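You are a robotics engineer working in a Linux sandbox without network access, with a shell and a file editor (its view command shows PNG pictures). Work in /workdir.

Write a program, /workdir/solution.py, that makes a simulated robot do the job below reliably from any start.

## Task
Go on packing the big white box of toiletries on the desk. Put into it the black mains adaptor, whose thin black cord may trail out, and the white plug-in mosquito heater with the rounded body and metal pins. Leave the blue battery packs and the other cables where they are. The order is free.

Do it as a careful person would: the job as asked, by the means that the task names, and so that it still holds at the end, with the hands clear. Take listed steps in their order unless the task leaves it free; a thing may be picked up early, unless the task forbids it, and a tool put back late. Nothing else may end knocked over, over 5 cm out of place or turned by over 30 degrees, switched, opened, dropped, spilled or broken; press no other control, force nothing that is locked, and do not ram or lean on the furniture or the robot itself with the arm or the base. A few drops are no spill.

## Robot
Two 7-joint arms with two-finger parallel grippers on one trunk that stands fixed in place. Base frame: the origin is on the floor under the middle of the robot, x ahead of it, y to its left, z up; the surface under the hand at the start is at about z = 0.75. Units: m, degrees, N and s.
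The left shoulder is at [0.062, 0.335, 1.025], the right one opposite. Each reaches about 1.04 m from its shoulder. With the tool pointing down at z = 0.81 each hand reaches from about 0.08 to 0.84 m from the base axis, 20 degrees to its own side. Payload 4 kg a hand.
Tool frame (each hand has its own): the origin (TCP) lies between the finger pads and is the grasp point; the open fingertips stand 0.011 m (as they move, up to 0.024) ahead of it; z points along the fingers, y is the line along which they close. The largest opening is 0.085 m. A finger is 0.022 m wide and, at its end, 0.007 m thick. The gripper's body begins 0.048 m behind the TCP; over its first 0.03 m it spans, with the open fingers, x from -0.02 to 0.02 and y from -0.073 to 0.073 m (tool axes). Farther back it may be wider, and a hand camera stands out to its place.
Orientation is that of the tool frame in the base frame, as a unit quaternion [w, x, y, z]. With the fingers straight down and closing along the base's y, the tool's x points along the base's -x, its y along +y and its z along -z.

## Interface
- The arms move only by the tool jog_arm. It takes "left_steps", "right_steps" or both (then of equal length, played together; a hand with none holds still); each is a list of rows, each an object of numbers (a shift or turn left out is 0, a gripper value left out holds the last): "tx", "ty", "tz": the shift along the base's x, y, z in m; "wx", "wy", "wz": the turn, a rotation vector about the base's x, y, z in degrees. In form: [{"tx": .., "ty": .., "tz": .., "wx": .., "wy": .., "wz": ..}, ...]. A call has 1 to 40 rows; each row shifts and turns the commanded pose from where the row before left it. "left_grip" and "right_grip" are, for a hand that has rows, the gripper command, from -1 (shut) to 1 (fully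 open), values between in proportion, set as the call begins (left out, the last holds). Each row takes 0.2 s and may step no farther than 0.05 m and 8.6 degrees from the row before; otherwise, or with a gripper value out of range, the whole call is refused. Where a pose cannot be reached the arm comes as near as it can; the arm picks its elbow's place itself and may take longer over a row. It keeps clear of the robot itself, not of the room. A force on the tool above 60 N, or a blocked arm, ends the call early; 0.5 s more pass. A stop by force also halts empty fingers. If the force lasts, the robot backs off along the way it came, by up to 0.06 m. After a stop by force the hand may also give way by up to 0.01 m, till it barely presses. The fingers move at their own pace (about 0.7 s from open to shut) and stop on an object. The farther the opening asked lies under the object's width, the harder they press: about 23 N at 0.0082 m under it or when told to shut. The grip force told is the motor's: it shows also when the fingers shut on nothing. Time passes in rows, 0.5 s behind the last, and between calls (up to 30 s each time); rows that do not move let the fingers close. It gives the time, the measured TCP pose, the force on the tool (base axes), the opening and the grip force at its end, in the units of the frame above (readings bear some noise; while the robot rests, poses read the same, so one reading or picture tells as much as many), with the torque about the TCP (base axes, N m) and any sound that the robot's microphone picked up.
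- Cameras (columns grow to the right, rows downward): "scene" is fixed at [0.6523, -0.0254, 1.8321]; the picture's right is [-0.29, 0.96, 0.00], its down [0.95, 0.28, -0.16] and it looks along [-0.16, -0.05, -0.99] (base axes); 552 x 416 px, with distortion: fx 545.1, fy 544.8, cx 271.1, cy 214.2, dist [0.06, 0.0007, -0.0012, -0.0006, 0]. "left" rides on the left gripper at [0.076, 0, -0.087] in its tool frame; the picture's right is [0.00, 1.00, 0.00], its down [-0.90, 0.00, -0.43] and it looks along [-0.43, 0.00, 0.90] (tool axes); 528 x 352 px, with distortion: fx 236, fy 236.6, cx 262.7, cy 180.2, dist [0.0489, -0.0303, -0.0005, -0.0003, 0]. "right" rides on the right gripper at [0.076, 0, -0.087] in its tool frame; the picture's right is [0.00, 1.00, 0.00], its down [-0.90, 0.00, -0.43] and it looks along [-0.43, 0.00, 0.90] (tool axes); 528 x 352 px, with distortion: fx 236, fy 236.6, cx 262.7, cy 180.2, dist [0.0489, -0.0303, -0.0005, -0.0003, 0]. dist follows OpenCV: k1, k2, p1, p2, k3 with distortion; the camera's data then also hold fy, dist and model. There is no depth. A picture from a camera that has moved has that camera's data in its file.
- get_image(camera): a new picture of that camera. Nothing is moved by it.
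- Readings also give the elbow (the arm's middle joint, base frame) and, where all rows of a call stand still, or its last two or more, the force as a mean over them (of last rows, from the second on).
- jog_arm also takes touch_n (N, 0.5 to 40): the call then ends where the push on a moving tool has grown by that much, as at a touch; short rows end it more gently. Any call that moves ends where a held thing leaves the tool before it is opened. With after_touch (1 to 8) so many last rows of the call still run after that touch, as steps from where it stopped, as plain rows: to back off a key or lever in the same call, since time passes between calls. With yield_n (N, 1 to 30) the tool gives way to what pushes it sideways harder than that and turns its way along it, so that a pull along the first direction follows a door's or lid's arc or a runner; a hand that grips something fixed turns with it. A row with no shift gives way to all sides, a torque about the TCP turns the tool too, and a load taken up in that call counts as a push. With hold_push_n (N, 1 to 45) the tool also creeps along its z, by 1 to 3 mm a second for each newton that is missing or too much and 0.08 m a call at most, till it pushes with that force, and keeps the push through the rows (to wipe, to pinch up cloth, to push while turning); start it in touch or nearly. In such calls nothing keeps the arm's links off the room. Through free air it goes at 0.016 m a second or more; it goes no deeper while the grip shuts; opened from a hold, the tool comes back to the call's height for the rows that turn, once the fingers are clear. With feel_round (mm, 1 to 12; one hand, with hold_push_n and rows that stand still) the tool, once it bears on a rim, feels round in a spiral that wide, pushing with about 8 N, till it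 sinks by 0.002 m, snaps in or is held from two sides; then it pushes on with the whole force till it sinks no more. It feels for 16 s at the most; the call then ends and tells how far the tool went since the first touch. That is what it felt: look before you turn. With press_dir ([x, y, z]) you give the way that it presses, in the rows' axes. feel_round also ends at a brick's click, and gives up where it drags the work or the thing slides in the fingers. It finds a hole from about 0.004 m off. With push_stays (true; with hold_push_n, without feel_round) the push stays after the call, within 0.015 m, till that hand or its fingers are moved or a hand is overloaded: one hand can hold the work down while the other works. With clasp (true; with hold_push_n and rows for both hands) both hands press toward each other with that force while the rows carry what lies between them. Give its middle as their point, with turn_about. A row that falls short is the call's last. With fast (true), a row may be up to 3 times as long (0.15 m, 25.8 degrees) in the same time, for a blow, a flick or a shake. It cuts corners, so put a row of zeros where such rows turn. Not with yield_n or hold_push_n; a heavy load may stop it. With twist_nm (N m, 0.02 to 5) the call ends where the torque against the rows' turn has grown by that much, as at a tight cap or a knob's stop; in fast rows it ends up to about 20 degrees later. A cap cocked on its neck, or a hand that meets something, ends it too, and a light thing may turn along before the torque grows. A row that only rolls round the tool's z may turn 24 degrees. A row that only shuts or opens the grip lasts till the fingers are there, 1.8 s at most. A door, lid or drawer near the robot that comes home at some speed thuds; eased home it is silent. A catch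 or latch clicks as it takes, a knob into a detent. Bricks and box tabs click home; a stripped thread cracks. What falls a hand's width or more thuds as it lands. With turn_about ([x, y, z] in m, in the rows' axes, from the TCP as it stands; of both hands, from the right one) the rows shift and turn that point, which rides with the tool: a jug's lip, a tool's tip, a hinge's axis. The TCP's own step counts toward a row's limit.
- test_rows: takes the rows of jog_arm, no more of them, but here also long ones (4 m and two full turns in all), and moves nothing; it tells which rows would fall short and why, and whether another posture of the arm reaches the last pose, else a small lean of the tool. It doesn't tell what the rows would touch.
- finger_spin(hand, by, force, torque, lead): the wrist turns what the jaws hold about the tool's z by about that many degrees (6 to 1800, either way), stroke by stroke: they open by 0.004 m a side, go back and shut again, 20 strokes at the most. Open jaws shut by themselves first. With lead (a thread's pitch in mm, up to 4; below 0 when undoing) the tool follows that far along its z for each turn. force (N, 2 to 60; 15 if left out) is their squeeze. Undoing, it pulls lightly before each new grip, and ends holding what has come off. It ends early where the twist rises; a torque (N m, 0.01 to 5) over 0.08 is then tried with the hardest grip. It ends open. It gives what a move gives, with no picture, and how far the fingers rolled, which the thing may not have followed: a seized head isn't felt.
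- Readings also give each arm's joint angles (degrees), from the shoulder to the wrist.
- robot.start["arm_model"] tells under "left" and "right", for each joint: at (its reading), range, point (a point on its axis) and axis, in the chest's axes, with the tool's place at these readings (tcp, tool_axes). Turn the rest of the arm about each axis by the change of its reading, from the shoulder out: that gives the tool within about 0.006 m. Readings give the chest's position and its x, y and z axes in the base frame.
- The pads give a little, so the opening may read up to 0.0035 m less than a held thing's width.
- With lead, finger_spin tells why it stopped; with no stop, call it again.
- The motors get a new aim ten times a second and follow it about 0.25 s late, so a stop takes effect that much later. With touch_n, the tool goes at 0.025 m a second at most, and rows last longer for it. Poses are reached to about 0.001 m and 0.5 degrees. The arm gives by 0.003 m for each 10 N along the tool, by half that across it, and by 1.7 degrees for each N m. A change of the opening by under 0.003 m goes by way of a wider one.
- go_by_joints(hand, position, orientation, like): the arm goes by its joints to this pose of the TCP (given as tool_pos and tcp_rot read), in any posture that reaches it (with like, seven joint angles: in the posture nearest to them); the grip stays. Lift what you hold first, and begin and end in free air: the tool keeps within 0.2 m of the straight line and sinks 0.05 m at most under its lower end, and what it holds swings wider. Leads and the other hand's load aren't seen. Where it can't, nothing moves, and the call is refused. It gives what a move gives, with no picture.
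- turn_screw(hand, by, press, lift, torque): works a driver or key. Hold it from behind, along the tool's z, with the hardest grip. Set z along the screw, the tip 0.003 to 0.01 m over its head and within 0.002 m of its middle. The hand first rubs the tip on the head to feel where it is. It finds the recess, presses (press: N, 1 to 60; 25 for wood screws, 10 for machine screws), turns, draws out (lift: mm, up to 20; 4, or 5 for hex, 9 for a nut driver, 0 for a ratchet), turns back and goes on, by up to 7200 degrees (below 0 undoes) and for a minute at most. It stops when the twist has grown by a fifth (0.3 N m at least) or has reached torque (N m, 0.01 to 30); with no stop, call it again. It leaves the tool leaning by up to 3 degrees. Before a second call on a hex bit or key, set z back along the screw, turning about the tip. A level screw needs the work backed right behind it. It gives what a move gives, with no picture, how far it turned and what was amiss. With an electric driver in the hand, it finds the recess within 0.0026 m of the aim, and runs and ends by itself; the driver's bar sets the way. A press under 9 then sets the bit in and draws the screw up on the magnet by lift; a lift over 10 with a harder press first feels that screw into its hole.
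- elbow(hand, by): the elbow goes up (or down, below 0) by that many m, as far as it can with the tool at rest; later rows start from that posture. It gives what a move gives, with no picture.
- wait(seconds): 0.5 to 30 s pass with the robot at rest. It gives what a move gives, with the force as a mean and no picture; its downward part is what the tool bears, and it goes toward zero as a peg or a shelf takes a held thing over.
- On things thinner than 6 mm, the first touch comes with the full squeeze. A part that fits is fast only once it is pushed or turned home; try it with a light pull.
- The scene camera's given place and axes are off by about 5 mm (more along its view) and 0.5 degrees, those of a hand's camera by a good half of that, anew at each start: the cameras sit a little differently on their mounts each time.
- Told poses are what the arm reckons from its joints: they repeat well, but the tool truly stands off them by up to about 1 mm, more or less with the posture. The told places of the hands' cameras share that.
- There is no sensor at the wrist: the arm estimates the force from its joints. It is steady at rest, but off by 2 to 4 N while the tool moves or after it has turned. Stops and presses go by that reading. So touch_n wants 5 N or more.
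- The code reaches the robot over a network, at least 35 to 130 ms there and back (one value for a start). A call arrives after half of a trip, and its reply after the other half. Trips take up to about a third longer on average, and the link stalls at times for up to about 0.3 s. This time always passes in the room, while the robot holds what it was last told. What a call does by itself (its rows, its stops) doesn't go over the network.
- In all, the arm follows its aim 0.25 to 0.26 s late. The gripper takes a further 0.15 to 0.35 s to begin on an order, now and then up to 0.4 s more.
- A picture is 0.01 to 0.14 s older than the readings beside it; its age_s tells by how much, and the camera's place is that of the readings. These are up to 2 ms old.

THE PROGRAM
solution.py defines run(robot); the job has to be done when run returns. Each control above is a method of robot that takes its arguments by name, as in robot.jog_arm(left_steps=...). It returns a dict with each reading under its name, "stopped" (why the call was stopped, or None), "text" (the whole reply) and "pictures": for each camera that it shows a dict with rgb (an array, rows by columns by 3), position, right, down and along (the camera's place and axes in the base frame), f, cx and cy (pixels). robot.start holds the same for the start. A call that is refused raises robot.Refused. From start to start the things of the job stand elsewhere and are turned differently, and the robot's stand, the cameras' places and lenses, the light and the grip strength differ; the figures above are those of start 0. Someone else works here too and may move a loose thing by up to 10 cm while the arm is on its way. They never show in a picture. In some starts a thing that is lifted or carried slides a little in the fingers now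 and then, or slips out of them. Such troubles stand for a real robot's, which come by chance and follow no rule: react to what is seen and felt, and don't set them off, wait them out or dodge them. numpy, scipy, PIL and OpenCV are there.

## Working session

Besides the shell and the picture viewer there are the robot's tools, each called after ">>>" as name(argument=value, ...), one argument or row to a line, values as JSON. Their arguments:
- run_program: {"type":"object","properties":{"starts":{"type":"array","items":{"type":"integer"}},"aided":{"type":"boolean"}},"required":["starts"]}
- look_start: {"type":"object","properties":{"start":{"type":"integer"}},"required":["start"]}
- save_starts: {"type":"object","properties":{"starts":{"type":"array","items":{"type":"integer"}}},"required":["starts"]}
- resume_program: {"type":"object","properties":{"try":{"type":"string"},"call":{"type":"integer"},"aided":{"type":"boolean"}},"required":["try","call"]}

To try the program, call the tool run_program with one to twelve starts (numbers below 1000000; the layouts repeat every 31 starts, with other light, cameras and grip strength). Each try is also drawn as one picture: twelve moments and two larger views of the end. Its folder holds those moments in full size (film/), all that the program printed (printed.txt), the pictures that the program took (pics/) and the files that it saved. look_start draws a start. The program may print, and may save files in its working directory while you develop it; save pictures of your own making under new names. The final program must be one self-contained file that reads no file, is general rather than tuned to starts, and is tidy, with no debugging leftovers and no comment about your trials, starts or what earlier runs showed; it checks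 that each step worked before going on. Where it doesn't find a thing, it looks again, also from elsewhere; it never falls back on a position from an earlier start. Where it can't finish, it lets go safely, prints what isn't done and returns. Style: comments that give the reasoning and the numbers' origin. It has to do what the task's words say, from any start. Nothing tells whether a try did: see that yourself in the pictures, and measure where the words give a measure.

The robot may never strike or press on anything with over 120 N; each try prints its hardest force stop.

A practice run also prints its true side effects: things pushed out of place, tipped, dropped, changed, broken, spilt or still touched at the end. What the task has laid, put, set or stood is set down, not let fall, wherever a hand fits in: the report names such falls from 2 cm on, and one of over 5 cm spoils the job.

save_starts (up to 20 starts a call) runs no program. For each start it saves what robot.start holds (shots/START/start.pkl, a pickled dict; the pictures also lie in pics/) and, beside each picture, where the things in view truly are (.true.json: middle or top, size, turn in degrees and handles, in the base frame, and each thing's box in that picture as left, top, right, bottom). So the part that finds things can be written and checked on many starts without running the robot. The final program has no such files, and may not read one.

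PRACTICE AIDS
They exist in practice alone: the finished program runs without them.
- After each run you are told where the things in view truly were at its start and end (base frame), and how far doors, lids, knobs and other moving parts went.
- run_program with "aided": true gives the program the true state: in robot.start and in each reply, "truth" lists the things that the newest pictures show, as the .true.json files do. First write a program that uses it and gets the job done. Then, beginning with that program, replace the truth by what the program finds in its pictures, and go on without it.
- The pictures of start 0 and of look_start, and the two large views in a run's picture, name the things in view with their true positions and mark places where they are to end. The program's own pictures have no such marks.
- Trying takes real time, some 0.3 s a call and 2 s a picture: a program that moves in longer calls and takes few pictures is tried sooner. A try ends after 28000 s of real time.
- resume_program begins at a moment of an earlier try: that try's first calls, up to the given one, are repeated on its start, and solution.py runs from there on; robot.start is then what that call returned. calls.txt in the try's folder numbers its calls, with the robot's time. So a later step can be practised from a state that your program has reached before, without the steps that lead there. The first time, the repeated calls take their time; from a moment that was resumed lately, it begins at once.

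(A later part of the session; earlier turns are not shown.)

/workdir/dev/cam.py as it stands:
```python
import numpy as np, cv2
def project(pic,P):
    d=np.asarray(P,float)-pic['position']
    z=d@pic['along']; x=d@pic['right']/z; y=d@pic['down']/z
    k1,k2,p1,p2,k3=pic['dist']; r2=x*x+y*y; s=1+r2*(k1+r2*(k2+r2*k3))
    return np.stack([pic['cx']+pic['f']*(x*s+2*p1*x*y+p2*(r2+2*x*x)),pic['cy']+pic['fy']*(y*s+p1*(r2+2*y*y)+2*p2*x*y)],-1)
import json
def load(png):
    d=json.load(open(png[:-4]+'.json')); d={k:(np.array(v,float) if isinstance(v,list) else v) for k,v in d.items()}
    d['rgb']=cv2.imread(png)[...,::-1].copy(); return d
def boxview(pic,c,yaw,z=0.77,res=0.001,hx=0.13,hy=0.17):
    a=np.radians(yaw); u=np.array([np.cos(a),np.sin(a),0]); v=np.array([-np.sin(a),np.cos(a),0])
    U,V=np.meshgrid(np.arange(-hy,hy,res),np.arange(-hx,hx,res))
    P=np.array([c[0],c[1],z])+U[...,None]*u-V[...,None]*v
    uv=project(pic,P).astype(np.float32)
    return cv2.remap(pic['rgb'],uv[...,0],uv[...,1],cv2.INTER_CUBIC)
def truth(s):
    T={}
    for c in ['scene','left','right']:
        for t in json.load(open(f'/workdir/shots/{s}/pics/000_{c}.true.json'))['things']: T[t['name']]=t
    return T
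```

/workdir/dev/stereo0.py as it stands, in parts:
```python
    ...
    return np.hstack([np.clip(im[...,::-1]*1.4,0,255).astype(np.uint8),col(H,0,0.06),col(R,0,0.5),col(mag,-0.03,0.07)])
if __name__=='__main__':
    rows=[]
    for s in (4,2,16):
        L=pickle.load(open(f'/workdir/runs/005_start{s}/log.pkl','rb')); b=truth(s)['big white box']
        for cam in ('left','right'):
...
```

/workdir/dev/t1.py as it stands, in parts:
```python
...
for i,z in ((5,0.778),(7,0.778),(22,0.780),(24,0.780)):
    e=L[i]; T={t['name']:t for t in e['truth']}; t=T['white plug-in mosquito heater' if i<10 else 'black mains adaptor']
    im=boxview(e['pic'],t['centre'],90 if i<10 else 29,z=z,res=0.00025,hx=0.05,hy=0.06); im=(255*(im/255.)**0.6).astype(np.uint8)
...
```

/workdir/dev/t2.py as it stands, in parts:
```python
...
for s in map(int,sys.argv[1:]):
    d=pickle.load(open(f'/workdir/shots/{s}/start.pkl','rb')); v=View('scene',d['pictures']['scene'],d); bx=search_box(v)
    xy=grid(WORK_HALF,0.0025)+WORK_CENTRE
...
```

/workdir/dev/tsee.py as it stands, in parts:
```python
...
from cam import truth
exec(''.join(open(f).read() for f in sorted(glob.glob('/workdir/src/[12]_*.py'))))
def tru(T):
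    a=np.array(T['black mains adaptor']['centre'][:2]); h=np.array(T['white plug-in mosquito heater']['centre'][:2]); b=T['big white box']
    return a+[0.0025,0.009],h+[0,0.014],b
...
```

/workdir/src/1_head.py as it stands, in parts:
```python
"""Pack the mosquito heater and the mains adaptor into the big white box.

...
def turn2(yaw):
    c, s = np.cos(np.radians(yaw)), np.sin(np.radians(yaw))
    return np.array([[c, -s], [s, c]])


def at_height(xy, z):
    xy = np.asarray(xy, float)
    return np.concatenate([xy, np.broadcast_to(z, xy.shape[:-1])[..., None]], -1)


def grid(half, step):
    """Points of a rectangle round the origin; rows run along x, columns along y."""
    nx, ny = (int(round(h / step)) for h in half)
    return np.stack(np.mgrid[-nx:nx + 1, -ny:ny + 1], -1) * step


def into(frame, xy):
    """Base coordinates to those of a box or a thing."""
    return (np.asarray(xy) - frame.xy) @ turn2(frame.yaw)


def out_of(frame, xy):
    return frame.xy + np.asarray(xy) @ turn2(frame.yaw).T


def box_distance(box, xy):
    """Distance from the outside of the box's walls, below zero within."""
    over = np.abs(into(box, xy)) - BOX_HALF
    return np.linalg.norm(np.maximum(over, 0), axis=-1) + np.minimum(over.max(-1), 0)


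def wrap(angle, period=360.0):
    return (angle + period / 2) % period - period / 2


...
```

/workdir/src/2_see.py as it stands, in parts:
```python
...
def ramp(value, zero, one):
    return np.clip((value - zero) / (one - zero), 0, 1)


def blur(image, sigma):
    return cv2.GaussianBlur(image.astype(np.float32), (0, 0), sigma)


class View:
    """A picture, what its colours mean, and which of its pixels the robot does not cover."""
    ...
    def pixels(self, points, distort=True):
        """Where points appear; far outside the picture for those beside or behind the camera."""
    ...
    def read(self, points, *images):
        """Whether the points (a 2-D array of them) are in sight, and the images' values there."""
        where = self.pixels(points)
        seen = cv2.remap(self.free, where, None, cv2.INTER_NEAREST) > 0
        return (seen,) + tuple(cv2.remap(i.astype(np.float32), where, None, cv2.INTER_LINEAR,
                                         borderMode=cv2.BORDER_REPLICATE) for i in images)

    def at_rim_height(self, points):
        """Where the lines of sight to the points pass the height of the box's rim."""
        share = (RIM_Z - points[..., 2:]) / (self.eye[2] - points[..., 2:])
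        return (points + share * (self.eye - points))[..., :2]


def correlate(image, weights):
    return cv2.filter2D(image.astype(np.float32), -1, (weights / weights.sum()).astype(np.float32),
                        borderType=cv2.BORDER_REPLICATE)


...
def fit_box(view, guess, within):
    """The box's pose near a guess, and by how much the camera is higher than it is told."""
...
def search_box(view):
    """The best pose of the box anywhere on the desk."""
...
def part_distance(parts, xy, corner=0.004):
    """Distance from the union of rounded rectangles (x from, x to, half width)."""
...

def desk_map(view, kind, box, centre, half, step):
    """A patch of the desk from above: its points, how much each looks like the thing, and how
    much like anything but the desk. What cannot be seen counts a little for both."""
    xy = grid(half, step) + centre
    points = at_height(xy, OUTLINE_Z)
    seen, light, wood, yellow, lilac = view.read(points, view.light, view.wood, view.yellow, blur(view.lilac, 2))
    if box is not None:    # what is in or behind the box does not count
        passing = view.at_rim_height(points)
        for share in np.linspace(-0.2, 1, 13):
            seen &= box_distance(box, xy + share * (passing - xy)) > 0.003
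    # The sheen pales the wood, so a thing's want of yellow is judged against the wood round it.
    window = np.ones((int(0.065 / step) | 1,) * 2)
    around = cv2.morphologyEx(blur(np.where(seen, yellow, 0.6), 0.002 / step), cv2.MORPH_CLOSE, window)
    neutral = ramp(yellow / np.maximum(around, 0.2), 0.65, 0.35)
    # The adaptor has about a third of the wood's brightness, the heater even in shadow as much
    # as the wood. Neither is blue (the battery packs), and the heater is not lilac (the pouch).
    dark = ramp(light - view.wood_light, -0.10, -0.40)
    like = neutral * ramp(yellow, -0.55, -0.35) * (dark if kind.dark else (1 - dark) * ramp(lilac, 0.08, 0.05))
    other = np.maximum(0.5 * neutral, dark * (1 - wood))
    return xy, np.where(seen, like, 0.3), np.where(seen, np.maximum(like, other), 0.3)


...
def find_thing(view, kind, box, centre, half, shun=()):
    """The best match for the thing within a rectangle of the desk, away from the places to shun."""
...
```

View /workdir/dev/a.png

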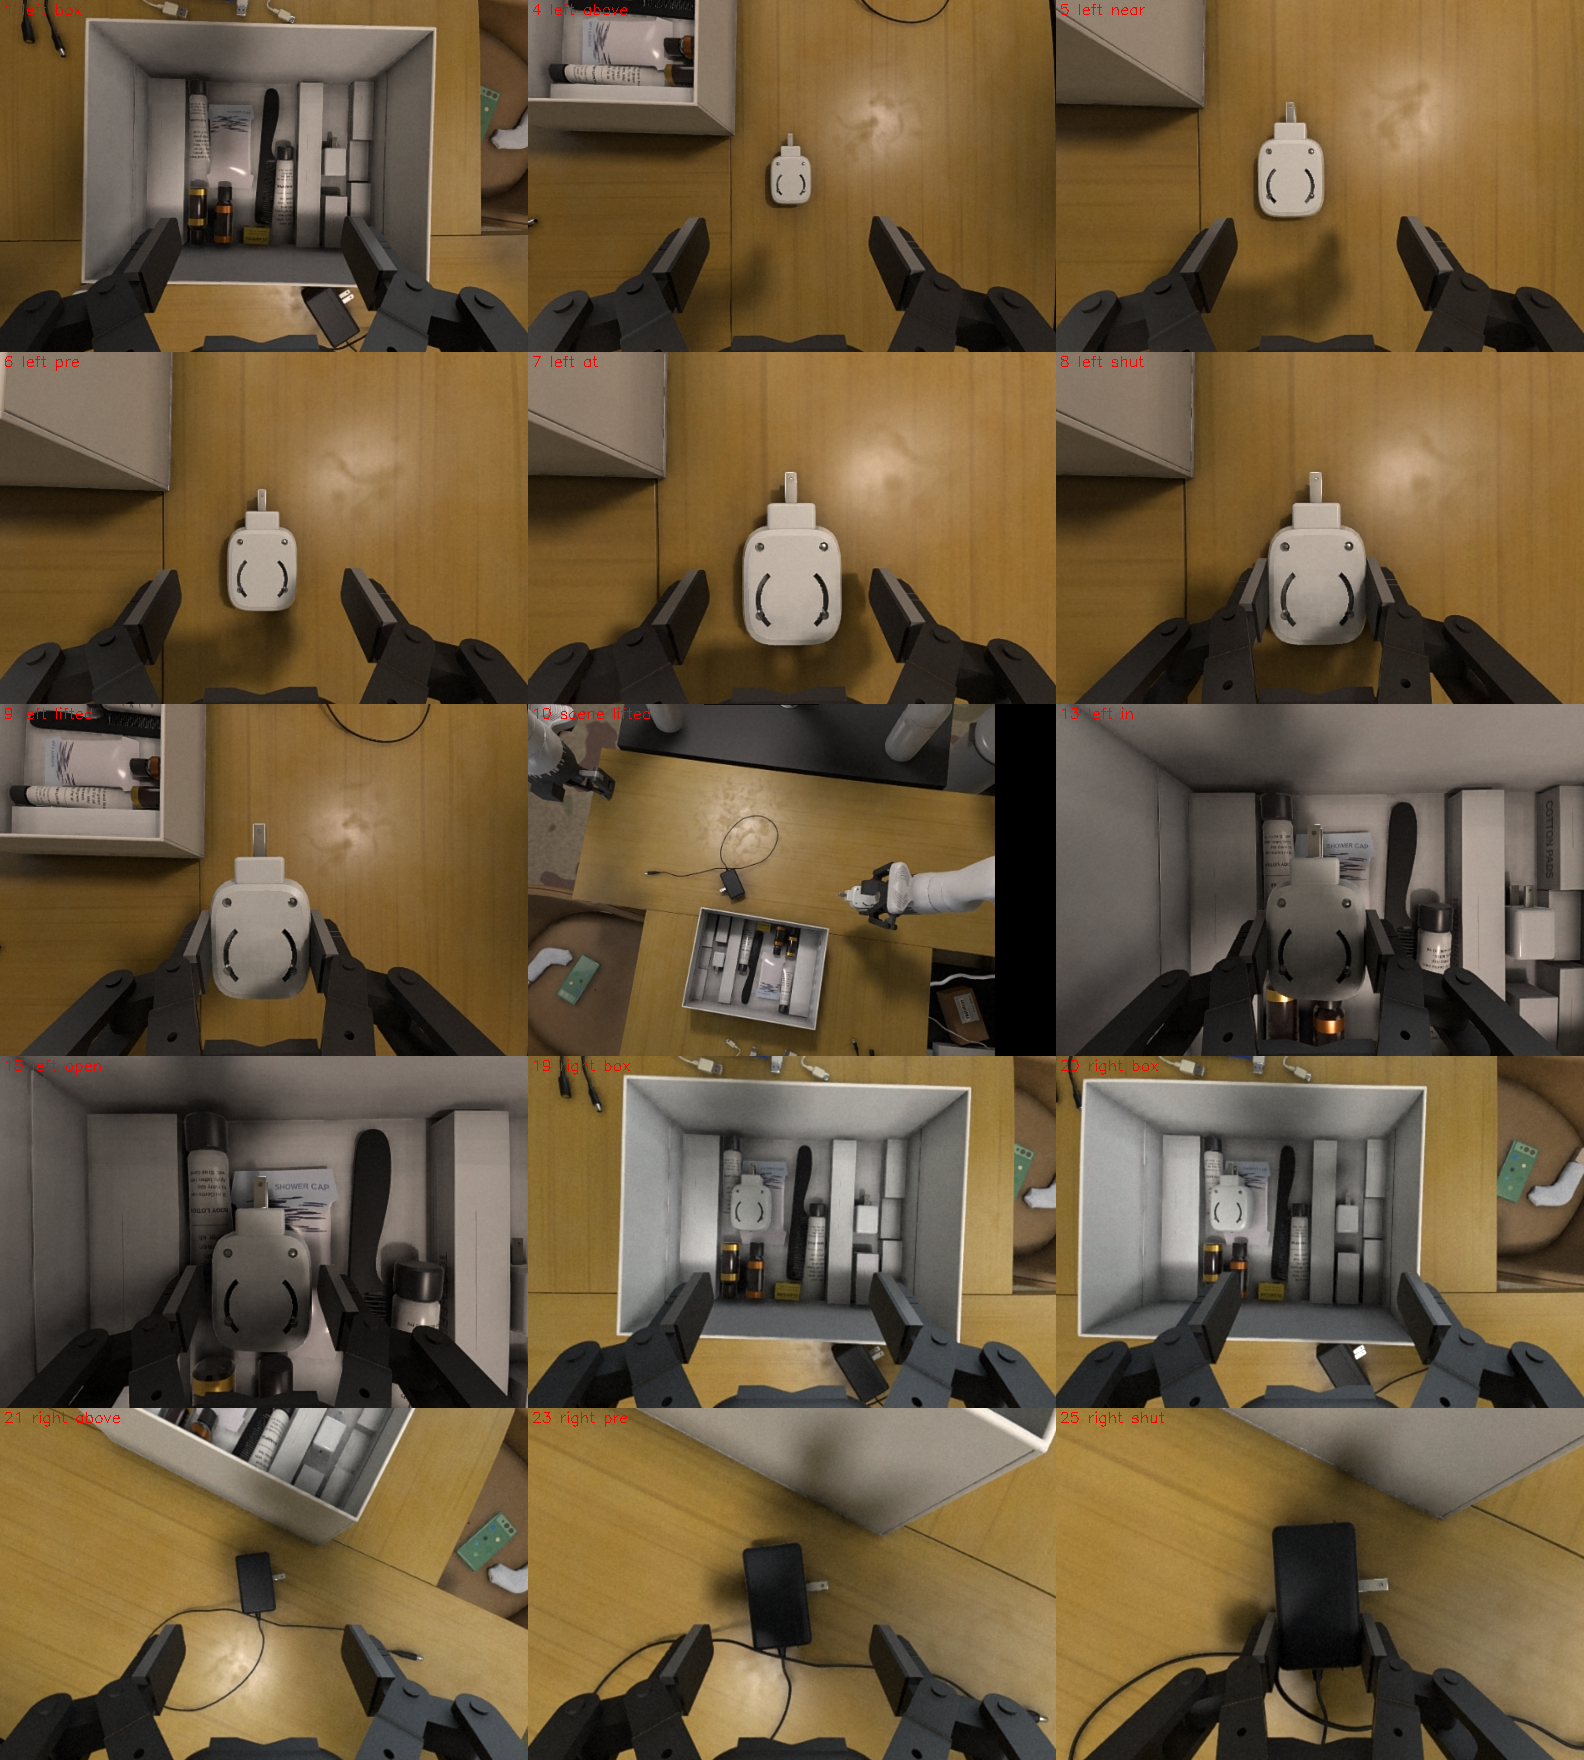

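```bash
cd /workdir; cat > dev/thand.py <<'E'
import sys,pickle,time,glob; sys.path.insert(0,'/workdir/dev')
from cam import truth
exec(''.join(open(f).read() for f in sorted(glob.glob('/workdir/src/[12]_*.py'))))
from tsee import tru
for s in (4,2,16):
    L=pickle.load(open(f'/workdir/runs/005_start{s}/log.pkl','rb')); a,h,b=tru(truth(s)); B=Box(np.array(b['centre'][:2]),b['yaw'],0)
    for i,e in enumerate(L):
        if e['cam']=='scene': continue
        v=View(e['cam'],e['pic'],e['state']); t0=time.time()
        if e['tag'] in('box','over'):
            bx,dz=fit_box(v,Box(B.xy+[0.008,-0.006],B.yaw+1,0),0.015)
            print(s,i,e['cam'],e['tag'],np.round((bx.xy-B.xy)*1000,1),round(wrap(bx.yaw-B.yaw,180),1),round(bx.score,2),round(dz*1000,1),'%.1fs'%(time.time()-t0))
        if e['tag'] in('above','near','pre','at'):
            k,p=(HEATER,h) if (i<17) else (ADAPTOR,a)
            t=find_thing(v,k,B,p+[0.01,0.01],(0.12,0.12))
            print(s,i,e['cam'],e['tag'],k.name,np.round((t.xy-p)*1000).astype(int),t.yaw,k.lies.index(t.lie),round(t.score,2),'%.1fs'%(time.time()-t0))
E
python3 dev/thand.py; python3 dev/tsee.py left right
```

```text
4 0 left box [0.  1.5] 0.4 0.91 5.0 0.1s
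4 1 left box [-0.5  2. ] 0.5 0.86 5.0 0.1s
4 2 left box [-0.5  4. ] 0.3 0.8 5.1 0.1s
4 3 left box [1. 2.] 0.4 0.85 5.0 0.1s
4 4 left above mosquito heater [ 1 -3] -90.0 0 0.89 0.5s
4 5 left near mosquito heater [ 1 -3] -90.0 0 0.87 0.5s
4 6 left pre mosquito heater [ 1 -2] -90.0 0 0.85 0.5s
4 7 left at mosquito heater [ 0 -2] -90.0 0 0.79 0.5s
4 11 left over [1. 2.] 0.3 0.91 3.8 0.1s
4 17 right box [ 0. -2.] 0.4 0.83 5.7 0.1s
4 18 right box [-1.  2.] 0.1 0.78 5.0 0.1s
4 19 right box [ 0. -2.] 0.4 0.88 5.7 0.1s
4 20 right box [ 0. -4.] 0.6 0.9 5.7 0.1s
4 21 right above mains adaptor [-1  1] -148.0 0 0.92 0.4s
4 22 right near mains adaptor [-2  2] -148.0 0 0.91 0.4s
4 23 right pre mains adaptor [-1  2] -148.0 0 0.88 0.4s
4 24 right at mains adaptor [-2  2] -148.0 0 0.87 0.4s
4 28 right over [-1.5  1.5] 0.2 0.98 2.7 0.1s
2 0 left box [-0.5  2. ] -0.5 0.87 -3.0 0.1s
2 1 left box [-1.  1.] -0.5 0.85 -3.0 0.1s
2 2 left box [-1.5  0. ] -0.3 0.87 -1.8 0.1s
2 3 left box [-1.5  1.5] -0.5 0.9 -2.4 0.1s
2 4 left above mosquito heater [2 0] -90.0 0 0.81 0.5s
2 5 left near mosquito heater [2 0] -90.0 0 0.77 0.5s
2 6 left pre mosquito heater [2 1] -90.0 0 0.77 0.5s
2 7 left at mosquito heater [2 2] -90.0 0 0.65 0.5s
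2 11 left over [-3.  -0.5] -0.5 0.85 -3.1 0.1s
2 17 right box [ 1.5 -1. ] 0.4 0.95 0.6 0.1s
2 18 right box [ 2.5 -1.5] 0.3 0.88 0.0 0.1s
2 19 right box [ 2. -1.] 0.3 0.87 0.0 0.1s
2 20 right box [ 2. -1.] 0.6 0.89 0.0 0.1s
2 21 right above mains adaptor [0 1] -148.0 0 0.85 0.4s
2 22 right near mains adaptor [2 3] -148.0 0 0.78 0.4s
2 23 right pre mains adaptor [1 2] -148.0 0 0.73 0.4s
2 24 right at mains adaptor [1 2] -148.0 0 0.67 0.4s
2 28 right over [-1.   1.5] 0.6 0.97 -2.6 0.1s
16 0 left box [ 0. -1.] 0.4 0.83 5.7 0.0s
16 1 left box [-1.  3.] -0.1 0.78 5.7 0.0s
16 2 left box [-1.  5.] -0.3 0.83 5.0 0.0s
16 3 left box [1. 3.] -0.3 0.85 5.7 0.0s
16 4 left above mosquito heater [ 3 -2] -90.0 0 0.89 0.5s
16 5 left near mosquito heater [ 2 -2] -90.0 0 0.86 0.5s
16 6 left pre mosquito heater [ 3 -1] -90.0 0 0.85 0.5s
16 7 left at mosquito heater [ 2 -1] -90.0 0 0.78 0.5s
16 11 left over [-1.   0.5] 0.3 0.9 2.1 0.0s
16 17 right box [4.5 1. ] 0.4 0.97 2.5 0.0s
16 18 right box [3.5 1.5] 0.4 0.89 3.1 0.0s
16 19 right box [4. 1.] 0.2 0.95 2.5 0.0s
16 20 right box [4. 1.] 0.4 0.95 2.5 0.0s
16 21 right above mains adaptor [2 3] -148.0 0 0.91 0.4s
16 22 right near mains adaptor [3 4] -148.0 0 0.85 0.4s
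16 23 right pre mains adaptor [2 3] -148.0 0 0.83 0.4s
16 24 right at mains adaptor [2 4] -148.0 0 0.78 0.4s
16 28 right over [3.5 1.5] 0.5 1.0 0.5 0.0s
 0 (0.48) | o [1 3] -180 L0 0.60 (0.31) | a [ 4 -3] -148 L0 0.62 (0.42) | o [8 1]  -81 L0 0.59 (0.22) | a [ 5 -3] -148 L0 0.83 7.7s
 1 (0.40) | o [-1  3] -180 L0 0.64 (0.36) | a [ 2 -2] -148 L0 0.69 (0.48) | o [-4 10]    0 L0 0.57 (0.20) | a [0 2] -148 L0 0.82 7.9s
 2 (0.32) | o [3 1] -180 L0 0.63 (0.10) | a [  3 -12]   32 L0 0.61 (0.44) | o [-7  5] -180 L0 0.59 (0.19) | a [-4  2] -148 L0 0.79 7.5s
 3 (0.53) | o [-3  2] -180 L0 0.62 (0.11) | a [-1 -5]   32 L0 0.67 (0.28) | o [ 0 -2]  -79 L0 0.58 (0.20) | a [-2 -3] -148 L0 0.84 7.7s
 4 (0.50) | o [-2 -5]  -90 L0 0.74 (0.13) | a [ 1 -4]   34 L0 0.77 (0.47) | o [-3 -4]  -90 L0 0.63 (0.20) | a [-3 -2] -148 L0 0.86 7.9s
 5 (0.64) | o [  86 -565]  133 L1 0.66 (0.12) | a [-4 -6]   32 L0 0.72 (0.52) | o [ 0 14] -177 L0 0.55 (0.19) | a [-1  0] -148 L0 0.80 7.8s
 6 (0.27) | o [-1  0]  -90 L0 0.67 (0.39) | a [3 1]   32 L0 0.69 (0.51) | o [ 0 16]    0 L0 0.55 (0.22) | a [3 5] -148 L0 0.85 8.0s
 7 (0.43) | o [-2 -1]  -84 L0 0.64 (0.10) | a [-1  1] -150 L0 0.70 (0.47) | o [1 5]    0 L0 0.58 (0.18) | a [0 2] -148 L0 0.88 7.8s
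 8 (0.41) | o [ 3 -2]  -80 L0 0.62 (0.40) | a [ 4 -4]   32 L0 0.65 (0.56) | o [0 1]  -79 L0 0.59 (0.20) | a [-4  1] -148 L0 0.87 8.0s
 9 (0.42) | o [-2  1]  -90 L0 0.68 (0.09) | a [0 2]   32 L0 0.71 (0.44) | o [0 3]  -83 L0 0.61 (0.20) | a [-3  1] -148 L0 0.85 7.9s
10 (0.51) | o [-3  3] -180 L0 0.62 (0.15) | a [-2 -3]   32 L0 0.63 (0.35) | o [-1  8]    0 L0 0.58 (0.21) | a [2 3] -148 L0 0.82 7.7s
11 (0.57) | o [  93 -602]  131 L1 0.61 (0.10) | a [-5  5]   56 L0 0.52 (0.54) | o [ 102 -695]  139 L0 0.54 (0.21) | a [ 2 -4] -150 L0 0.75 8.0s
12 (0.41) | o [2 1] -180 L0 0.62 (0.09) | a [ 6 -8]   32 L0 0.64 (0.50) | o [ 0 12] -180 L0 0.56 (0.17) | a [-1  3] -150 L0 0.76 7.7s
13 (0.52) | o [-3  6]    0 L0 0.63 (0.17) | a [ 1 -3]   32 L0 0.60 (0.35) | o [ 5 11] -180 L0 0.57 (0.21) | a [4 2] -150 L0 0.74 7.4s
14 (0.24) | o [-1  9] -180 L0 0.61 (0.26) | a [-3  8]   32 L0 0.63 (0.43) | o [-3  7] -180 L0 0.57 (0.18) | a [-3  4] -148 L0 0.85 8.5s
15 (0.62) | o [  88 -597]  131 L1 0.63 (0.10) | a [ 1 -1]   34 L0 0.60 (0.55) | o [6 4] -180 L0 0.56 (0.20) | a [ 6 -3] -150 L0 0.78 8.9s
16 (0.44) | o [ 0 -5]  -90 L0 0.74 (0.24) | a [ 0 -1]   32 L0 0.71 (0.47) | o [ -5 -10]   84 L0 0.63 (0.23) | a [-3 -2] -148 L0 0.87 9.5s
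17 (0.60) | o [  86 -608]  127 L1 0.61 (0.09) | a [-5 -6]   49 L0 0.52 (0.56) | o [1 6]  -83 L0 0.60 (0.20) | a [0 5] -150 L0 0.75 8.7s
18 (0.46) | o [-8  8] -180 L0 0.63 (0.26) | a [-6  4] -148 L0 0.68 (0.43) | o [5 6]  -77 L0 0.58 (0.21) | a [1 0] -148 L0 0.85 8.6s
19 (0.40) | o [-4 -6]  -98 L0 0.62 (0.28) | a [ -3 -12]   30 L0 0.61 (0.43) | o [-2  6] -180 L0 0.58 (0.17) | a [-1  1] -150 L0 0.75 8.6s
20 (0.50) | o [-3  3] -180 L0 0.65 (0.14) | a [ 0 -1]   32 L0 0.67 (0.43) | o [ 3 -1]  -83 L0 0.61 (0.18) | a [3 2] -148 L0 0.79 8.6s
21 (0.40) | o [0 3]    0 L0 0.64 (0.19) | a [ 4 -9]   30 L0 0.62 (0.36) | o [ 4 12] -180 L0 0.58 (0.19) | a [3 3] -148 L0 0.76 9.3s
22 (0.49) | o [-5  2] -180 L0 0.65 (0.20) | a [-2  1]   33 L0 0.64 (0.43) | o [1 5] -180 L0 0.59 (0.15) | a [ 3 -2] -150 L0 0.69 9.4s
23 (0.40) | o [ 0 -4]  -90 L0 0.65 (0.13) | a [ 2 -3]   32 L0 0.67 (0.48) | o [-4  2]  -93 L0 0.60 (0.20) | a [-4  0] -148 L0 0.89 8.9s
24 (0.43) | o [-5  2] -180 L0 0.63 (0.37) | a [-1 -7] -148 L0 0.58 (0.34) | o [ 0 11]    0 L0 0.58 (0.21) | a [0 2] -150 L0 0.77 9.7s
25 (0.46) | o [-3  7]    0 L0 0.63 (0.09) | a [ 0 -2]   32 L0 0.60 (0.48) | o [2 4]  -84 L0 0.60 (0.21) | a [-1  1] -150 L0 0.84 8.9s
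26 (0.29) | o [-3 -2]  -98 L0 0.63 (0.11) | a [ 1 -6]   32 L0 0.66 (0.43) | o [-1  0]    0 L0 0.59 (0.18) | a [ 0 -4] -148 L0 0.81 9.1s
27 (0.45) | o [ 0 -2]  -84 L0 0.66 (0.11) | a [ 1 -4]   32 L0 0.71 (0.44) | o [1 1]  -84 L0 0.61 (0.22) | a [-1 -2] -148 L0 0.82 8.4s
28 (0.61) | o [  93 -603]  131 L1 0.62 (0.22) | a [ 3 -6]   34 L0 0.59 (0.52) | o [  86 -708]  131 L1 0.65 (0.16) | a [-1  0] -150 L0 0.74 8.7s
29 (0.55) | o [5 4] -176 L0 0.59 (0.10) | a [ 4 -8]   32 L0 0.60 (0.23) | o [-5  5] -180 L0 0.53 (0.16) | a [-4  1] -148 L0 0.80 9.3s
31 (0.39) | o [1 6] -180 L0 0.61 (0.10) | a [ 2 -8]   32 L0 0.59 (0.43) | o [1 2]  -81 L0 0.58 (0.22) | a [-2  2] -150 L0 0.81 8.7s
32 (0.51) | o [-3  2] -180 L0 0.62 (0.12) | a [ 1 -1]   32 L0 0.66 (0.45) | o [-5 13]    0 L0 0.57 (0.20) | a [-2  4] -150 L0 0.76 8.0s
33 (0.43) | o [-2  0]  -96 L0 0.69 (0.08) | a [0 1]   32 L0 0.64 (0.49) | o [4 4]  -93 L0 0.58 (0.24) | a [2 1] -150 L0 0.79 8.1s
34 (0.40) | o [1 4] -180 L0 0.65 (0.12) | a [ 3 -2]   32 L0 0.67 (0.47) | o [-1  3]  -84 L0 0.61 (0.23) | a [-3  1] -148 L0 0.86 7.6s
35 (0.42) | o [-3 -1]    0 L0 0.62 (0.31) | a [ 0 -9] -147 L0 0.59 (0.36) | o [7 7]  -93 L0 0.57 (0.22) | a [5 1] -150 L0 0.74 7.4s
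36 (0.49) | o [-1  4] -180 L0 0.64 (0.27) | a [ 2 -1]   33 L0 0.62 (0.49) | o [-1  9]    0 L0 0.58 (0.22) | a [1 3] -150 L0 0.83 7.3s
37 (0.47) | o [-1  2]  -90 L0 0.70 (0.09) | a [-1  7]   32 L0 0.71 (0.53) | o [1 0]  -93 L0 0.58 (0.19) | a [-1 -3] -148 L0 0.83 7.9s
38 (0.38) | o [-3  5]    0 L0 0.64 (0.08) | a [ 1 -4]   32 L0 0.65 (0.44) | o [-2  5]    0 L0 0.58 (0.22) | a [-3 -2] -150 L0 0.85 7.8s
39 (0.32) | o [-2  1]  -90 L0 0.70 (0.12) | a [ 0 -1]   32 L0 0.72 (0.57) | o [ -4 -11]   77 L0 0.61 (0.18) | a [-2 -2] -148 L0 0.83 8.0s
```

```bash
cd /workdir; python3 - <<'E'
s=open('src/2_see.py').read()
a=s.index('def desk_map'); 
s=s[:a]+'''def likeness(view, kind, box, xy, step):
    """For a grid of points on the desk: whether each is in sight, how much it looks like the
    thing, and how much like anything but the desk."""
    points = at_height(xy, OUTLINE_Z)
    seen, light, wood, yellow, lilac = view.read(points, view.light, view.wood, view.yellow, blur(view.lilac, 2))
    passing = view.at_rim_height(points)
    for share in np.linspace(-0.2, 1, 13):    # what is in or behind the box does not count
        seen &= box_distance(box, xy + share * (passing - xy)) > 0.003
    # The sheen pales the wood, so a thing's want of yellow is judged against the wood round it.
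    window = np.ones((int(0.065 / step) | 1,) * 2)
    around = cv2.morphologyEx(blur(np.where(seen, yellow, 0.6), 0.002 / step), cv2.MORPH_CLOSE, window)
    neutral = ramp(yellow / np.maximum(around, 0.2), 0.65, 0.35)
    # The adaptor has about a third of the wood's brightness, the heater even in shadow as much
    # as the wood. Neither is blue (the battery packs), and the heater is not lilac (the pouch).
    dark = ramp(light - view.wood_light, -0.10, -0.40)
    like = neutral * ramp(yellow, -0.55, -0.35) * (dark if kind.dark else (1 - dark) * ramp(lilac, 0.08, 0.05))
    return seen, like, np.max([like, 0.5 * neutral, dark * (1 - wood)], axis=0)


def desk_map(views, kind, box, centre, half, step):
    """A patch of the desk from above, as the mean of the views: what lies lower, on the floor
    or a chair, is seen in different places and fades. The unseen counts a little for both."""
    xy = grid(half, step) + centre
    seen, like, other = map(np.array, zip(*(likeness(view, kind, box, xy, step) for view in views)))
    return (xy,) + tuple(((seen * m).sum(0) + 0.003) / (seen.sum(0) + 0.01) for m in (like, other))


def match_thing(views, kind, box, centre, half, step, yaws, shun):
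    """Slide the thing's outline over the desk: it has to be filled, with desk all round it."""
    edge = int(round(0.07 / step))
    xy, like, other = desk_map(views, kind, box, centre, np.add(half, edge * step), step)
    radius = np.linalg.norm(grid((edge * step,) * 2, step), axis=-1)
    penalty = 0.5 * correlate(other, (radius > 0.055) & (radius < 0.07))
    for place in shun:
        penalty += np.linalg.norm(xy - place, axis=-1) < 0.04
    around, best = grid((0.056, 0.056), step), None
    for lie, yaw in product(kind.lies, yaws):
        distance = part_distance(lie.body, around @ turn2(yaw), 0.004 if kind.dark else 0.011)
        score = (correlate(like, ramp(distance, 0, -step) * np.where(distance > -0.007, 1, 0.5))
                 - correlate(other, ramp(distance, 0, step) * ramp(distance, 0.009, 0.007)))
        score = (score - penalty - lie.doubt)[edge:-edge, edge:-edge]
        index = np.unravel_index(np.argmax(score), score.shape)
        if best is None or score[index] > best.score:
            best = Thing(kind, lie, xy[edge:-edge, edge:-edge][index], yaw, float(score[index]))
    return best


def find_thing(views, kind, box, centre, half, shun=()):
    """The best match for the thing within a rectangle of the desk, away from the places to shun."""
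    period = 180 if kind.dark else 360    # the adaptor's outline is alike at both ends
    rough = match_thing(views, kind, box, centre, half, 0.003, np.arange(0, period, 15.0), shun)
    yaws = rough.yaw + np.concatenate([np.arange(-12, 13, 2.0) + flip for flip in range(0, period, 180)])
    thing = match_thing(views, kind, box, rough.xy, (0.014, 0.014), 0.001, yaws, shun)
    if kind.dark:    # the tail is the end at which the cord's dark sleeve comes out
        xy, like, _ = desk_map(views, kind, box, thing.xy, (0.07, 0.07), 0.001)
        x, y = np.moveaxis(into(thing, xy), -1, 0)
        sleeve = (np.abs(np.abs(x) - thing.lie.body[0][1] - 0.008) < 0.004) & (np.abs(y) < 0.006)
        if like[sleeve & (x < 0)].mean() > like[sleeve & (x > 0)].mean():
            thing = thing._replace(yaw=thing.yaw + 180)
    return thing._replace(yaw=wrap(thing.yaw))


'''
open('src/2_see.py','w').write(s)
t=open('dev/thand.py').read().replace('find_thing(v,','find_thing([v],'); open('dev/thand.py','w').write(t)
E
cat > dev/tsee.py <<'E'
import sys,pickle,time,glob; sys.path.insert(0,'/workdir/dev')
from cam import truth
exec(''.join(open(f).read() for f in sorted(glob.glob('/workdir/src/[12]_*.py'))))
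def tru(T):
    a=np.array(T['black mains adaptor']['centre'][:2]); h=np.array(T['white plug-in mosquito heater']['centre'][:2]); b=T['big white box']
    return a+[0.0025,0.009],h+[0,0.014],b
if __name__=='__main__':
  for s in list(range(30))+list(range(31,40)):
    d=pickle.load(open(f'/workdir/shots/{s}/start.pkl','rb')); a,h,b=tru(truth(s)); o=f'{s:2d}'
    t0=time.time()
    v=[View(c,d['pictures'][c],d) for c in ('scene','left','right')]; bx=search_box(v[0])
    o+=' box %s %4.1f %.2f'%(np.round((bx.xy-b['centre'][:2])*1000).astype(int),wrap(bx.yaw-b['yaw'],180),bx.score)
    for k,p in((HEATER,h),(ADAPTOR,a)):
        t=find_thing(v,k,bx,WORK_CENTRE,WORK_HALF); t2=find_thing(v,k,bx,WORK_CENTRE,WORK_HALF,[t.xy]); o+=' | %s %s %4.0f L%d %.2f'%(k.name[1],np.round((t.xy-p)*1000).astype(int),t.yaw,k.lies.index(t.lie),t.score); o+=" (%.2f %s)"%(t2.score,t2.xy.round(2))
    print(o,'%.1fs'%(time.time()-t0))
E
python3 dev/tsee.py
```

```text
 0 box [-8 -5]  0.1 0.98 | o [ -4 -11]   99 L0 0.54 (0.48 [ 0.77 -0.47]) | a [ 3 -2] -150 L0 0.62 (0.16 [ 0.48 -0.15]) 5.7s
 1 box [3 9] -0.1 0.94 | o [2 5]  -81 L0 0.58 (0.49 [ 0.83 -0.43]) | a [0 3] -148 L0 0.61 (0.36 [0.88 0.41]) 5.3s
 2 box [  0 -10]  0.6 0.65 | o [ -1 -11]   90 L0 0.49 (0.46 [0.8 0.4]) | a [-5  1] -148 L0 0.56 (0.10 [0.88 0.24]) 4.9s
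 3 box [5 3]  0.3 0.98 | o [ 3 -1]  -83 L0 0.55 (0.45 [ 0.82 -0.36]) | a [-2 -2]   30 L0 0.63 (0.17 [ 0.64 -0.05]) 5.1s
 4 box [-4 -5] -0.4 0.88 | o [-2 -5]  -90 L0 0.73 (0.52 [ 0.83 -0.45]) | a [-3 -2] -148 L0 0.73 (0.23 [0.81 0.46]) 5.3s
 5 box [4 6]  0.2 0.90 | o [3 7]  -84 L0 0.50 (0.47 [ 0.88 -0.38]) | a [-5 -2]   32 L0 0.54 (0.24 [0.22 0.52]) 5.4s
 6 box [-9  2] -0.2 0.72 | o [-6  0]  -90 L0 0.53 (0.51 [ 0.65 -0.45]) | a [1 5] -150 L0 0.63 (0.40 [0.97 0.47]) 5.1s
 7 box [9 0]  0.3 0.97 | o [5 0]  -86 L0 0.61 (0.47 [ 0.79 -0.43]) | a [1 1] -150 L0 0.72 (0.12 [ 0.48 -0.15]) 5.4s
 8 box [-3  6]  0.3 0.97 | o [-4  2]  -96 L0 0.56 (0.34 [ 0.78 -0.48]) | a [-5  4]   34 L0 0.67 (0.39 [1.03 0.37]) 5.1s
 9 box [4 7]  0.7 0.92 | o [1 3]  -83 L0 0.62 (0.50 [ 0.88 -0.54]) | a [-1  3] -148 L0 0.64 (0.35 [0.87 0.38]) 4.6s
10 box [-3  0]  0.3 0.98 | o [-3 -4]  -94 L0 0.56 (0.35 [0.63 0.4 ]) | a [-1  1] -148 L0 0.71 (0.15 [0.99 0.41]) 4.5s
11 box [-4 -4]  0.3 0.87 | o [-4 -4]  -90 L0 0.54 (0.44 [ 0.83 -0.44]) | a [-1 -3] -150 L0 0.64 (0.34 [0.82 0.42]) 4.7s
12 box [-5  3]  0.1 0.76 | o [ 294 -658]   66 L0 0.53 (0.49 [0.57 0.17]) | a [-6  5] -148 L0 0.61 (0.30 [0.78 0.43]) 4.6s
13 box [-8 -8]  0.1 0.89 | o [-9 -9]   97 L0 0.48 (0.49 [ 0.92 -0.52]) | a [ 0 -1] -150 L0 0.57 (0.17 [ 0.53 -0.16]) 5.1s
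14 box [-8  3] -0.2 0.92 | o [-8  1]  -90 L0 0.50 (0.30 [ 0.75 -0.06]) | a [-3  5] -148 L0 0.64 (0.25 [0.96 0.36]) 5.0s
15 box [-10  -1] -0.1 0.74 | o [-7 -1]  -90 L0 0.54 (0.51 [ 0.78 -0.45]) | a [ 3 -2] -150 L0 0.52 (0.14 [ 0.53 -0.15]) 5.4s
16 box [5 1]  0.3 0.90 | o [ 0 -3]  -82 L0 0.64 (0.51 [ 0.85 -0.52]) | a [-1 -1] -148 L0 0.73 (0.33 [0.71 0.38]) 5.0s
17 box [-1 -4]  0.1 0.88 | o [ 3 -7]  -90 L0 0.54 (0.52 [ 0.9  -0.48]) | a [-1  2] -150 L0 0.64 (0.30 [0.8 0.4]) 4.7s
18 box [ -2 -10]  0.8 0.77 | o [ -4 -12]  -94 L0 0.57 (0.53 [ 0.82 -0.45]) | a [-1 -1] -148 L0 0.51 (0.24 [0.78 0.54]) 4.7s
19 box [ 7 -3] -0.3 0.75 | o [ 4 -1]  -84 L0 0.48 (0.46 [0.79 0.37]) | a [2 1] -152 L0 0.52 (0.28 [1.03 0.36]) 4.7s
20 box [ 7 10] -0.1 0.60 | o [-2  3]    0 L0 0.58 (0.51 [ 0.8  -0.49]) | a [1 2]   32 L0 0.58 (0.30 [1.   0.39]) 4.8s
21 box [-3  5] -0.7 0.85 | o [-2 -2]   90 L0 0.53 (0.42 [ 0.8  -0.48]) | a [-3  3]   47 L0 0.50 (0.18 [0.77 0.12]) 4.7s
22 box [-7  3]  0.4 0.78 | o [-8 -1]  -94 L0 0.54 (0.32 [ 0.84 -0.47]) | a [-4  1] -148 L0 0.57 (0.24 [0.73 0.42]) 4.6s
23 box [ 1 -2]  0.0 0.92 | o [-1 -2]  -90 L0 0.61 (0.46 [ 0.87 -0.5 ]) | a [-2  0] -146 L0 0.60 (0.40 [0.86 0.42]) 4.5s
24 box [ -5 -12]  0.6 0.83 | o [ -7 -13]  -86 L0 0.55 (0.37 [0.73 0.4 ]) | a [-3 -5] -141 L0 0.48 (0.17 [0.77 0.11]) 4.5s
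25 box [3 6]  0.6 0.80 | o [1 5]  -86 L0 0.62 (0.49 [ 0.66 -0.45]) | a [-1  2] -148 L0 0.57 (0.38 [0.83 0.48]) 4.6s
26 box [-6 -1]  0.4 0.85 | o [-4  2]    0 L0 0.55 (0.50 [ 0.81 -0.48]) | a [-1 -5] -148 L0 0.58 (0.09 [0.82 0.15]) 4.6s
27 box [ 8 10]  0.8 0.68 | o [3 0]  -82 L0 0.56 (0.46 [ 0.66 -0.52]) | a [-1 -1]   32 L0 0.57 (0.14 [ 0.54 -0.11]) 4.6s
28 box [-1  2]  0.7 0.90 | o [ 2 -2]  -84 L0 0.60 (0.49 [ 0.82 -0.52]) | a [-1  2] -150 L0 0.68 (0.18 [0.89 0.12]) 4.6s
29 box [-4  6] -0.1 0.79 | o [-4  2]  -96 L0 0.56 (0.53 [ 0.88 -0.49]) | a [-4  4] -148 L0 0.64 (0.09 [ 0.53 -0.2 ]) 4.9s
31 box [ 3 -5] -0.4 0.74 | o [ 1 -6]   90 L0 0.52 (0.44 [ 0.78 -0.51]) | a [ 1 -4] -148 L0 0.59 (0.10 [0.27 0.18]) 4.8s
32 box [3 7] -0.1 0.88 | o [1 6]  -84 L0 0.56 (0.45 [ 0.84 -0.46]) | a [-1  5] -150 L0 0.69 (0.38 [0.86 0.43]) 5.3s
33 box [-3 -3]  0.4 0.80 | o [-4 -7]   96 L0 0.61 (0.54 [ 0.86 -0.49]) | a [-1  0] -148 L0 0.68 (0.38 [0.83 0.41]) 5.4s
34 box [ 1 -5]  0.5 0.89 | o [-1 -2]  -90 L0 0.58 (0.53 [ 0.85 -0.44]) | a [ 0 -3] -148 L0 0.59 (0.30 [0.82 0.47]) 5.5s
35 box [-8 -6]  0.2 0.87 | o [-7 -7]  -90 L0 0.52 (0.44 [0.75 0.53]) | a [-7 -3]   30 L0 0.60 (0.31 [1.   0.45]) 5.5s
36 box [0 6]  0.6 0.77 | o [1 3]  -84 L0 0.60 (0.48 [ 0.68 -0.35]) | a [0 4] -146 L0 0.67 (0.16 [0.84 0.18]) 5.4s
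37 box [ -9 -11] -0.9 0.80 | o [ 284 -712]  143 L0 0.55 (0.53 [0.52 0.21]) | a [-1 -1] -150 L0 0.56 (0.17 [ 0.48 -0.11]) 5.7s
38 box [-2 -7]  0.9 0.88 | o [-3  1]    0 L0 0.55 (0.48 [ 0.82 -0.47]) | a [ 0 -4] -148 L0 0.49 (0.28 [0.87 0.41]) 5.6s
39 box [ 4 -6]  0.1 0.72 | o [  96 -663]  148 L1 0.60 (0.57 [0.53 0.12]) | a [ 1 -2] -150 L0 0.70 (0.13 [ 0.48 -0.2 ]) 5.0s
```

```bash
cd /workdir; python3 - <<'E'
s=open('src/2_see.py').read()
s=s.replace('''    for place in shun:
        penalty +=''','''    penalty += 0.5 * np.maximum(np.linalg.norm(xy - centre, axis=-1) - 0.25, 0)    # the likelier places first
    for place in shun:
        penalty +=''')
open('src/2_see.py','w').write(s)
E
cat > src/3_contents.py <<'E'
# ---------------------------------------------------------------- what lies in the box

CELL = 0.003
CELLS = grid(BOX_HALF - WALL, CELL)        # the box's floor, in the box's frame

# Maps over CELLS.
#   height    above the box's floor
#   restless  0 to 1: the soft pouch, and whatever moved between the pictures
#   loose     0 to 1: bottles, caps and the comb, which roll or slide; the cartons are white
Contents = namedtuple("Contents", "height restless loose")


def smoothest(cost, slope=0.15, jump=0.8):
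    """The best layer for each cell of a cost volume, preferring that of its neighbours
    (semi-global matching). This carries heights from the edges over plain white card."""
    total = np.zeros_like(cost)
    for axis, way in product((0, 1), (1, -1)):
        path = None
        for line, result in zip(np.moveaxis(cost, axis, 0)[::way], np.moveaxis(total, axis, 0)[::way]):
            if path is None:
                path = line
            else:
                least = path.min(-1, keepdims=True)
                come = np.minimum(path, least + jump)
                come[:, 1:] = np.minimum(come[:, 1:], path[:, :-1] + slope)
                come[:, :-1] = np.minimum(come[:, :-1], path[:, 1:] + slope)
                path = line + come - least
            result += path
    return total.argmin(-1)


def mean_of_seen(views, box, points, images):
    """Each view's image at points in the box, which views see them, and their mean."""
    seen, values = map(np.array, zip(*(view.read(points, image) for view, image in zip(views, images))))
    seen &= np.array([box_distance(box, view.at_rim_height(points)) < -0.005 for view in views])
    return values, seen, (values * seen).sum(0) / np.maximum(seen.sum(0), 1)


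def map_contents(views, box):
    """There is no depth, so each cell takes the height at which the views agree about it."""
    xy = out_of(box, grid(np.abs(CELLS[0, 0]), CELL / 2))
    levels = np.arange(-0.002, 0.085, 0.002)
    # Only fine detail is compared: the hand's shadow wanders from picture to picture.
    details = [np.tanh((blur(view.light, 0.7) - blur(view.light, 3)) / 0.06) for view in views]
    costs = []
    for level in levels:
        values, seen, mean = mean_of_seen(views, box, at_height(xy, FLOOR_Z + level), details)
        spread = (np.abs(values - mean) * seen).sum(0) / np.maximum(seen.sum(0) - 1, 1)
        costs.append((blur(spread, 1.3) + 0.015) / (blur(seen.sum(0) >= 2, 1.3) + 0.1))
    costs = np.dstack(costs)
    chosen = smoothest(costs)
    height = cv2.medianBlur(np.maximum(levels[chosen], 0).astype(np.float32), 5)
    misfit = blur(np.take_along_axis(costs, chosen[..., None], -1)[..., 0], 4)

    points = at_height(xy, FLOOR_Z + height)
    lilac, yellow, light = (mean_of_seen(views, box, points, [getattr(view, name) for view in views])[2]
                            for name in ("lilac", "yellow", "light"))
    lilac, yellow, light = (m - np.median(m) for m in (lilac, yellow, light))
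    loose = np.maximum(ramp(light, -0.45, -0.75), ramp(yellow, 0.15, 0.30))
    pouch = ramp(blur(np.clip(lilac, -0.02, 0.05) * (1 - loose), 4), 0.012, 0.024)
    restless = np.maximum(pouch, ramp(misfit, 0.36, 0.48))
    return Contents(*(m[::2, ::2].astype(np.float32) for m in (height, restless, loose)))


def measure_box(views, guess):
    """The box as one hand's camera sees it. The rim's known size tells by how much that camera
    sits off its told height; the views are put right by that."""
    error = np.median([fit_box(view, guess, 0.021)[1] for view in views])
    for view in views:
        view.eye[2] += error
    fits = [fit_box(view, guess, 0.021)[0] for view in views]
    return Box(*(np.median(column, axis=0) for column in zip(*fits)))


E
cat > dev/tcont.py <<'E'
import sys,pickle,time,glob; sys.path.insert(0,'/workdir/dev')
from cam import truth
exec(''.join(open(f).read() for f in sorted(glob.glob('/workdir/src/[123]_*.py'))))
col=lambda x,lo,hi:cv2.applyColorMap(np.clip((x-lo)/(hi-lo)*255,0,255).astype(np.uint8),cv2.COLORMAP_TURBO)
def show(views,bx,c,k=1):
    xy=out_of(bx,grid(np.abs(CELLS[0,0]),0.001)); h=cv2.resize(c.height,xy.shape[1::-1],interpolation=cv2.INTER_NEAREST)
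    im=cv2.remap(views[k].picture['rgb'],views[k].pixels(at_height(xy,FLOOR_Z+0.015)),None,cv2.INTER_CUBIC)
    im=np.clip(im[...,::-1]*(170/np.percentile(im,80)),0,255).astype(np.uint8)
    up=lambda m:cv2.resize(m,xy.shape[1::-1],interpolation=cv2.INTER_NEAREST)
    haz=np.dstack([up(c.loose)*255,im[...,1]*0.5,up(c.restless)*255]).astype(np.uint8)
    return [np.ascontiguousarray(i) for i in (im,col(h,0,0.06),haz)]
def rot(i): return np.ascontiguousarray(np.rot90(i,-1))
if __name__=='__main__':
  rows=[]
  for s in (4,2,16):
    L=pickle.load(open(f'/workdir/runs/005_start{s}/log.pkl','rb')); b=truth(s)['big white box']; B=Box(np.array(b['centre'][:2]),b['yaw']%180,0)
    for cam in('left','right'):
        t=time.time(); views=[View(cam,e['pic'],e['state']) for e in L if e['tag']=='box' and e['cam']==cam]
        bx=measure_box(views,B); c=map_contents(views,bx); print(bx,time.time()-t)
        rows.append(np.hstack([rot(i) for i in show(views,bx,c)]))
  cv2.imwrite('/workdir/dev/a.png',np.vstack([np.hstack(rows[i:i+2]) for i in range(0,6,2)]))
E
python3 dev/tcont.py
```

```text
Box(xy=array([0.7135 , 0.00925]), yaw=np.float64(88.4), score=np.float64(0.8534200287634326)) 1.5590901374816895
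Box(xy=array([0.7135 , 0.00625]), yaw=np.float64(88.30000000000001), score=np.float64(0.9616744133733934)) 1.2138328552246094
Box(xy=array([0.74425, 0.03225]), yaw=np.float64(95.6), score=np.float64(0.8696107531051093)) 1.1860976219177246
Box(xy=array([0.74725, 0.03   ]), yaw=np.float64(96.5), score=np.float64(0.8846735226905953)) 1.1809749603271484
Box(xy=array([ 0.73175, -0.04025]), yaw=np.float64(90.0), score=np.float64(0.8848461335705173)) 1.1108691692352295
Box(xy=array([ 0.73525, -0.041  ]), yaw=np.float64(90.4), score=np.float64(0.9476101711542919)) 1.1388254165649414
```

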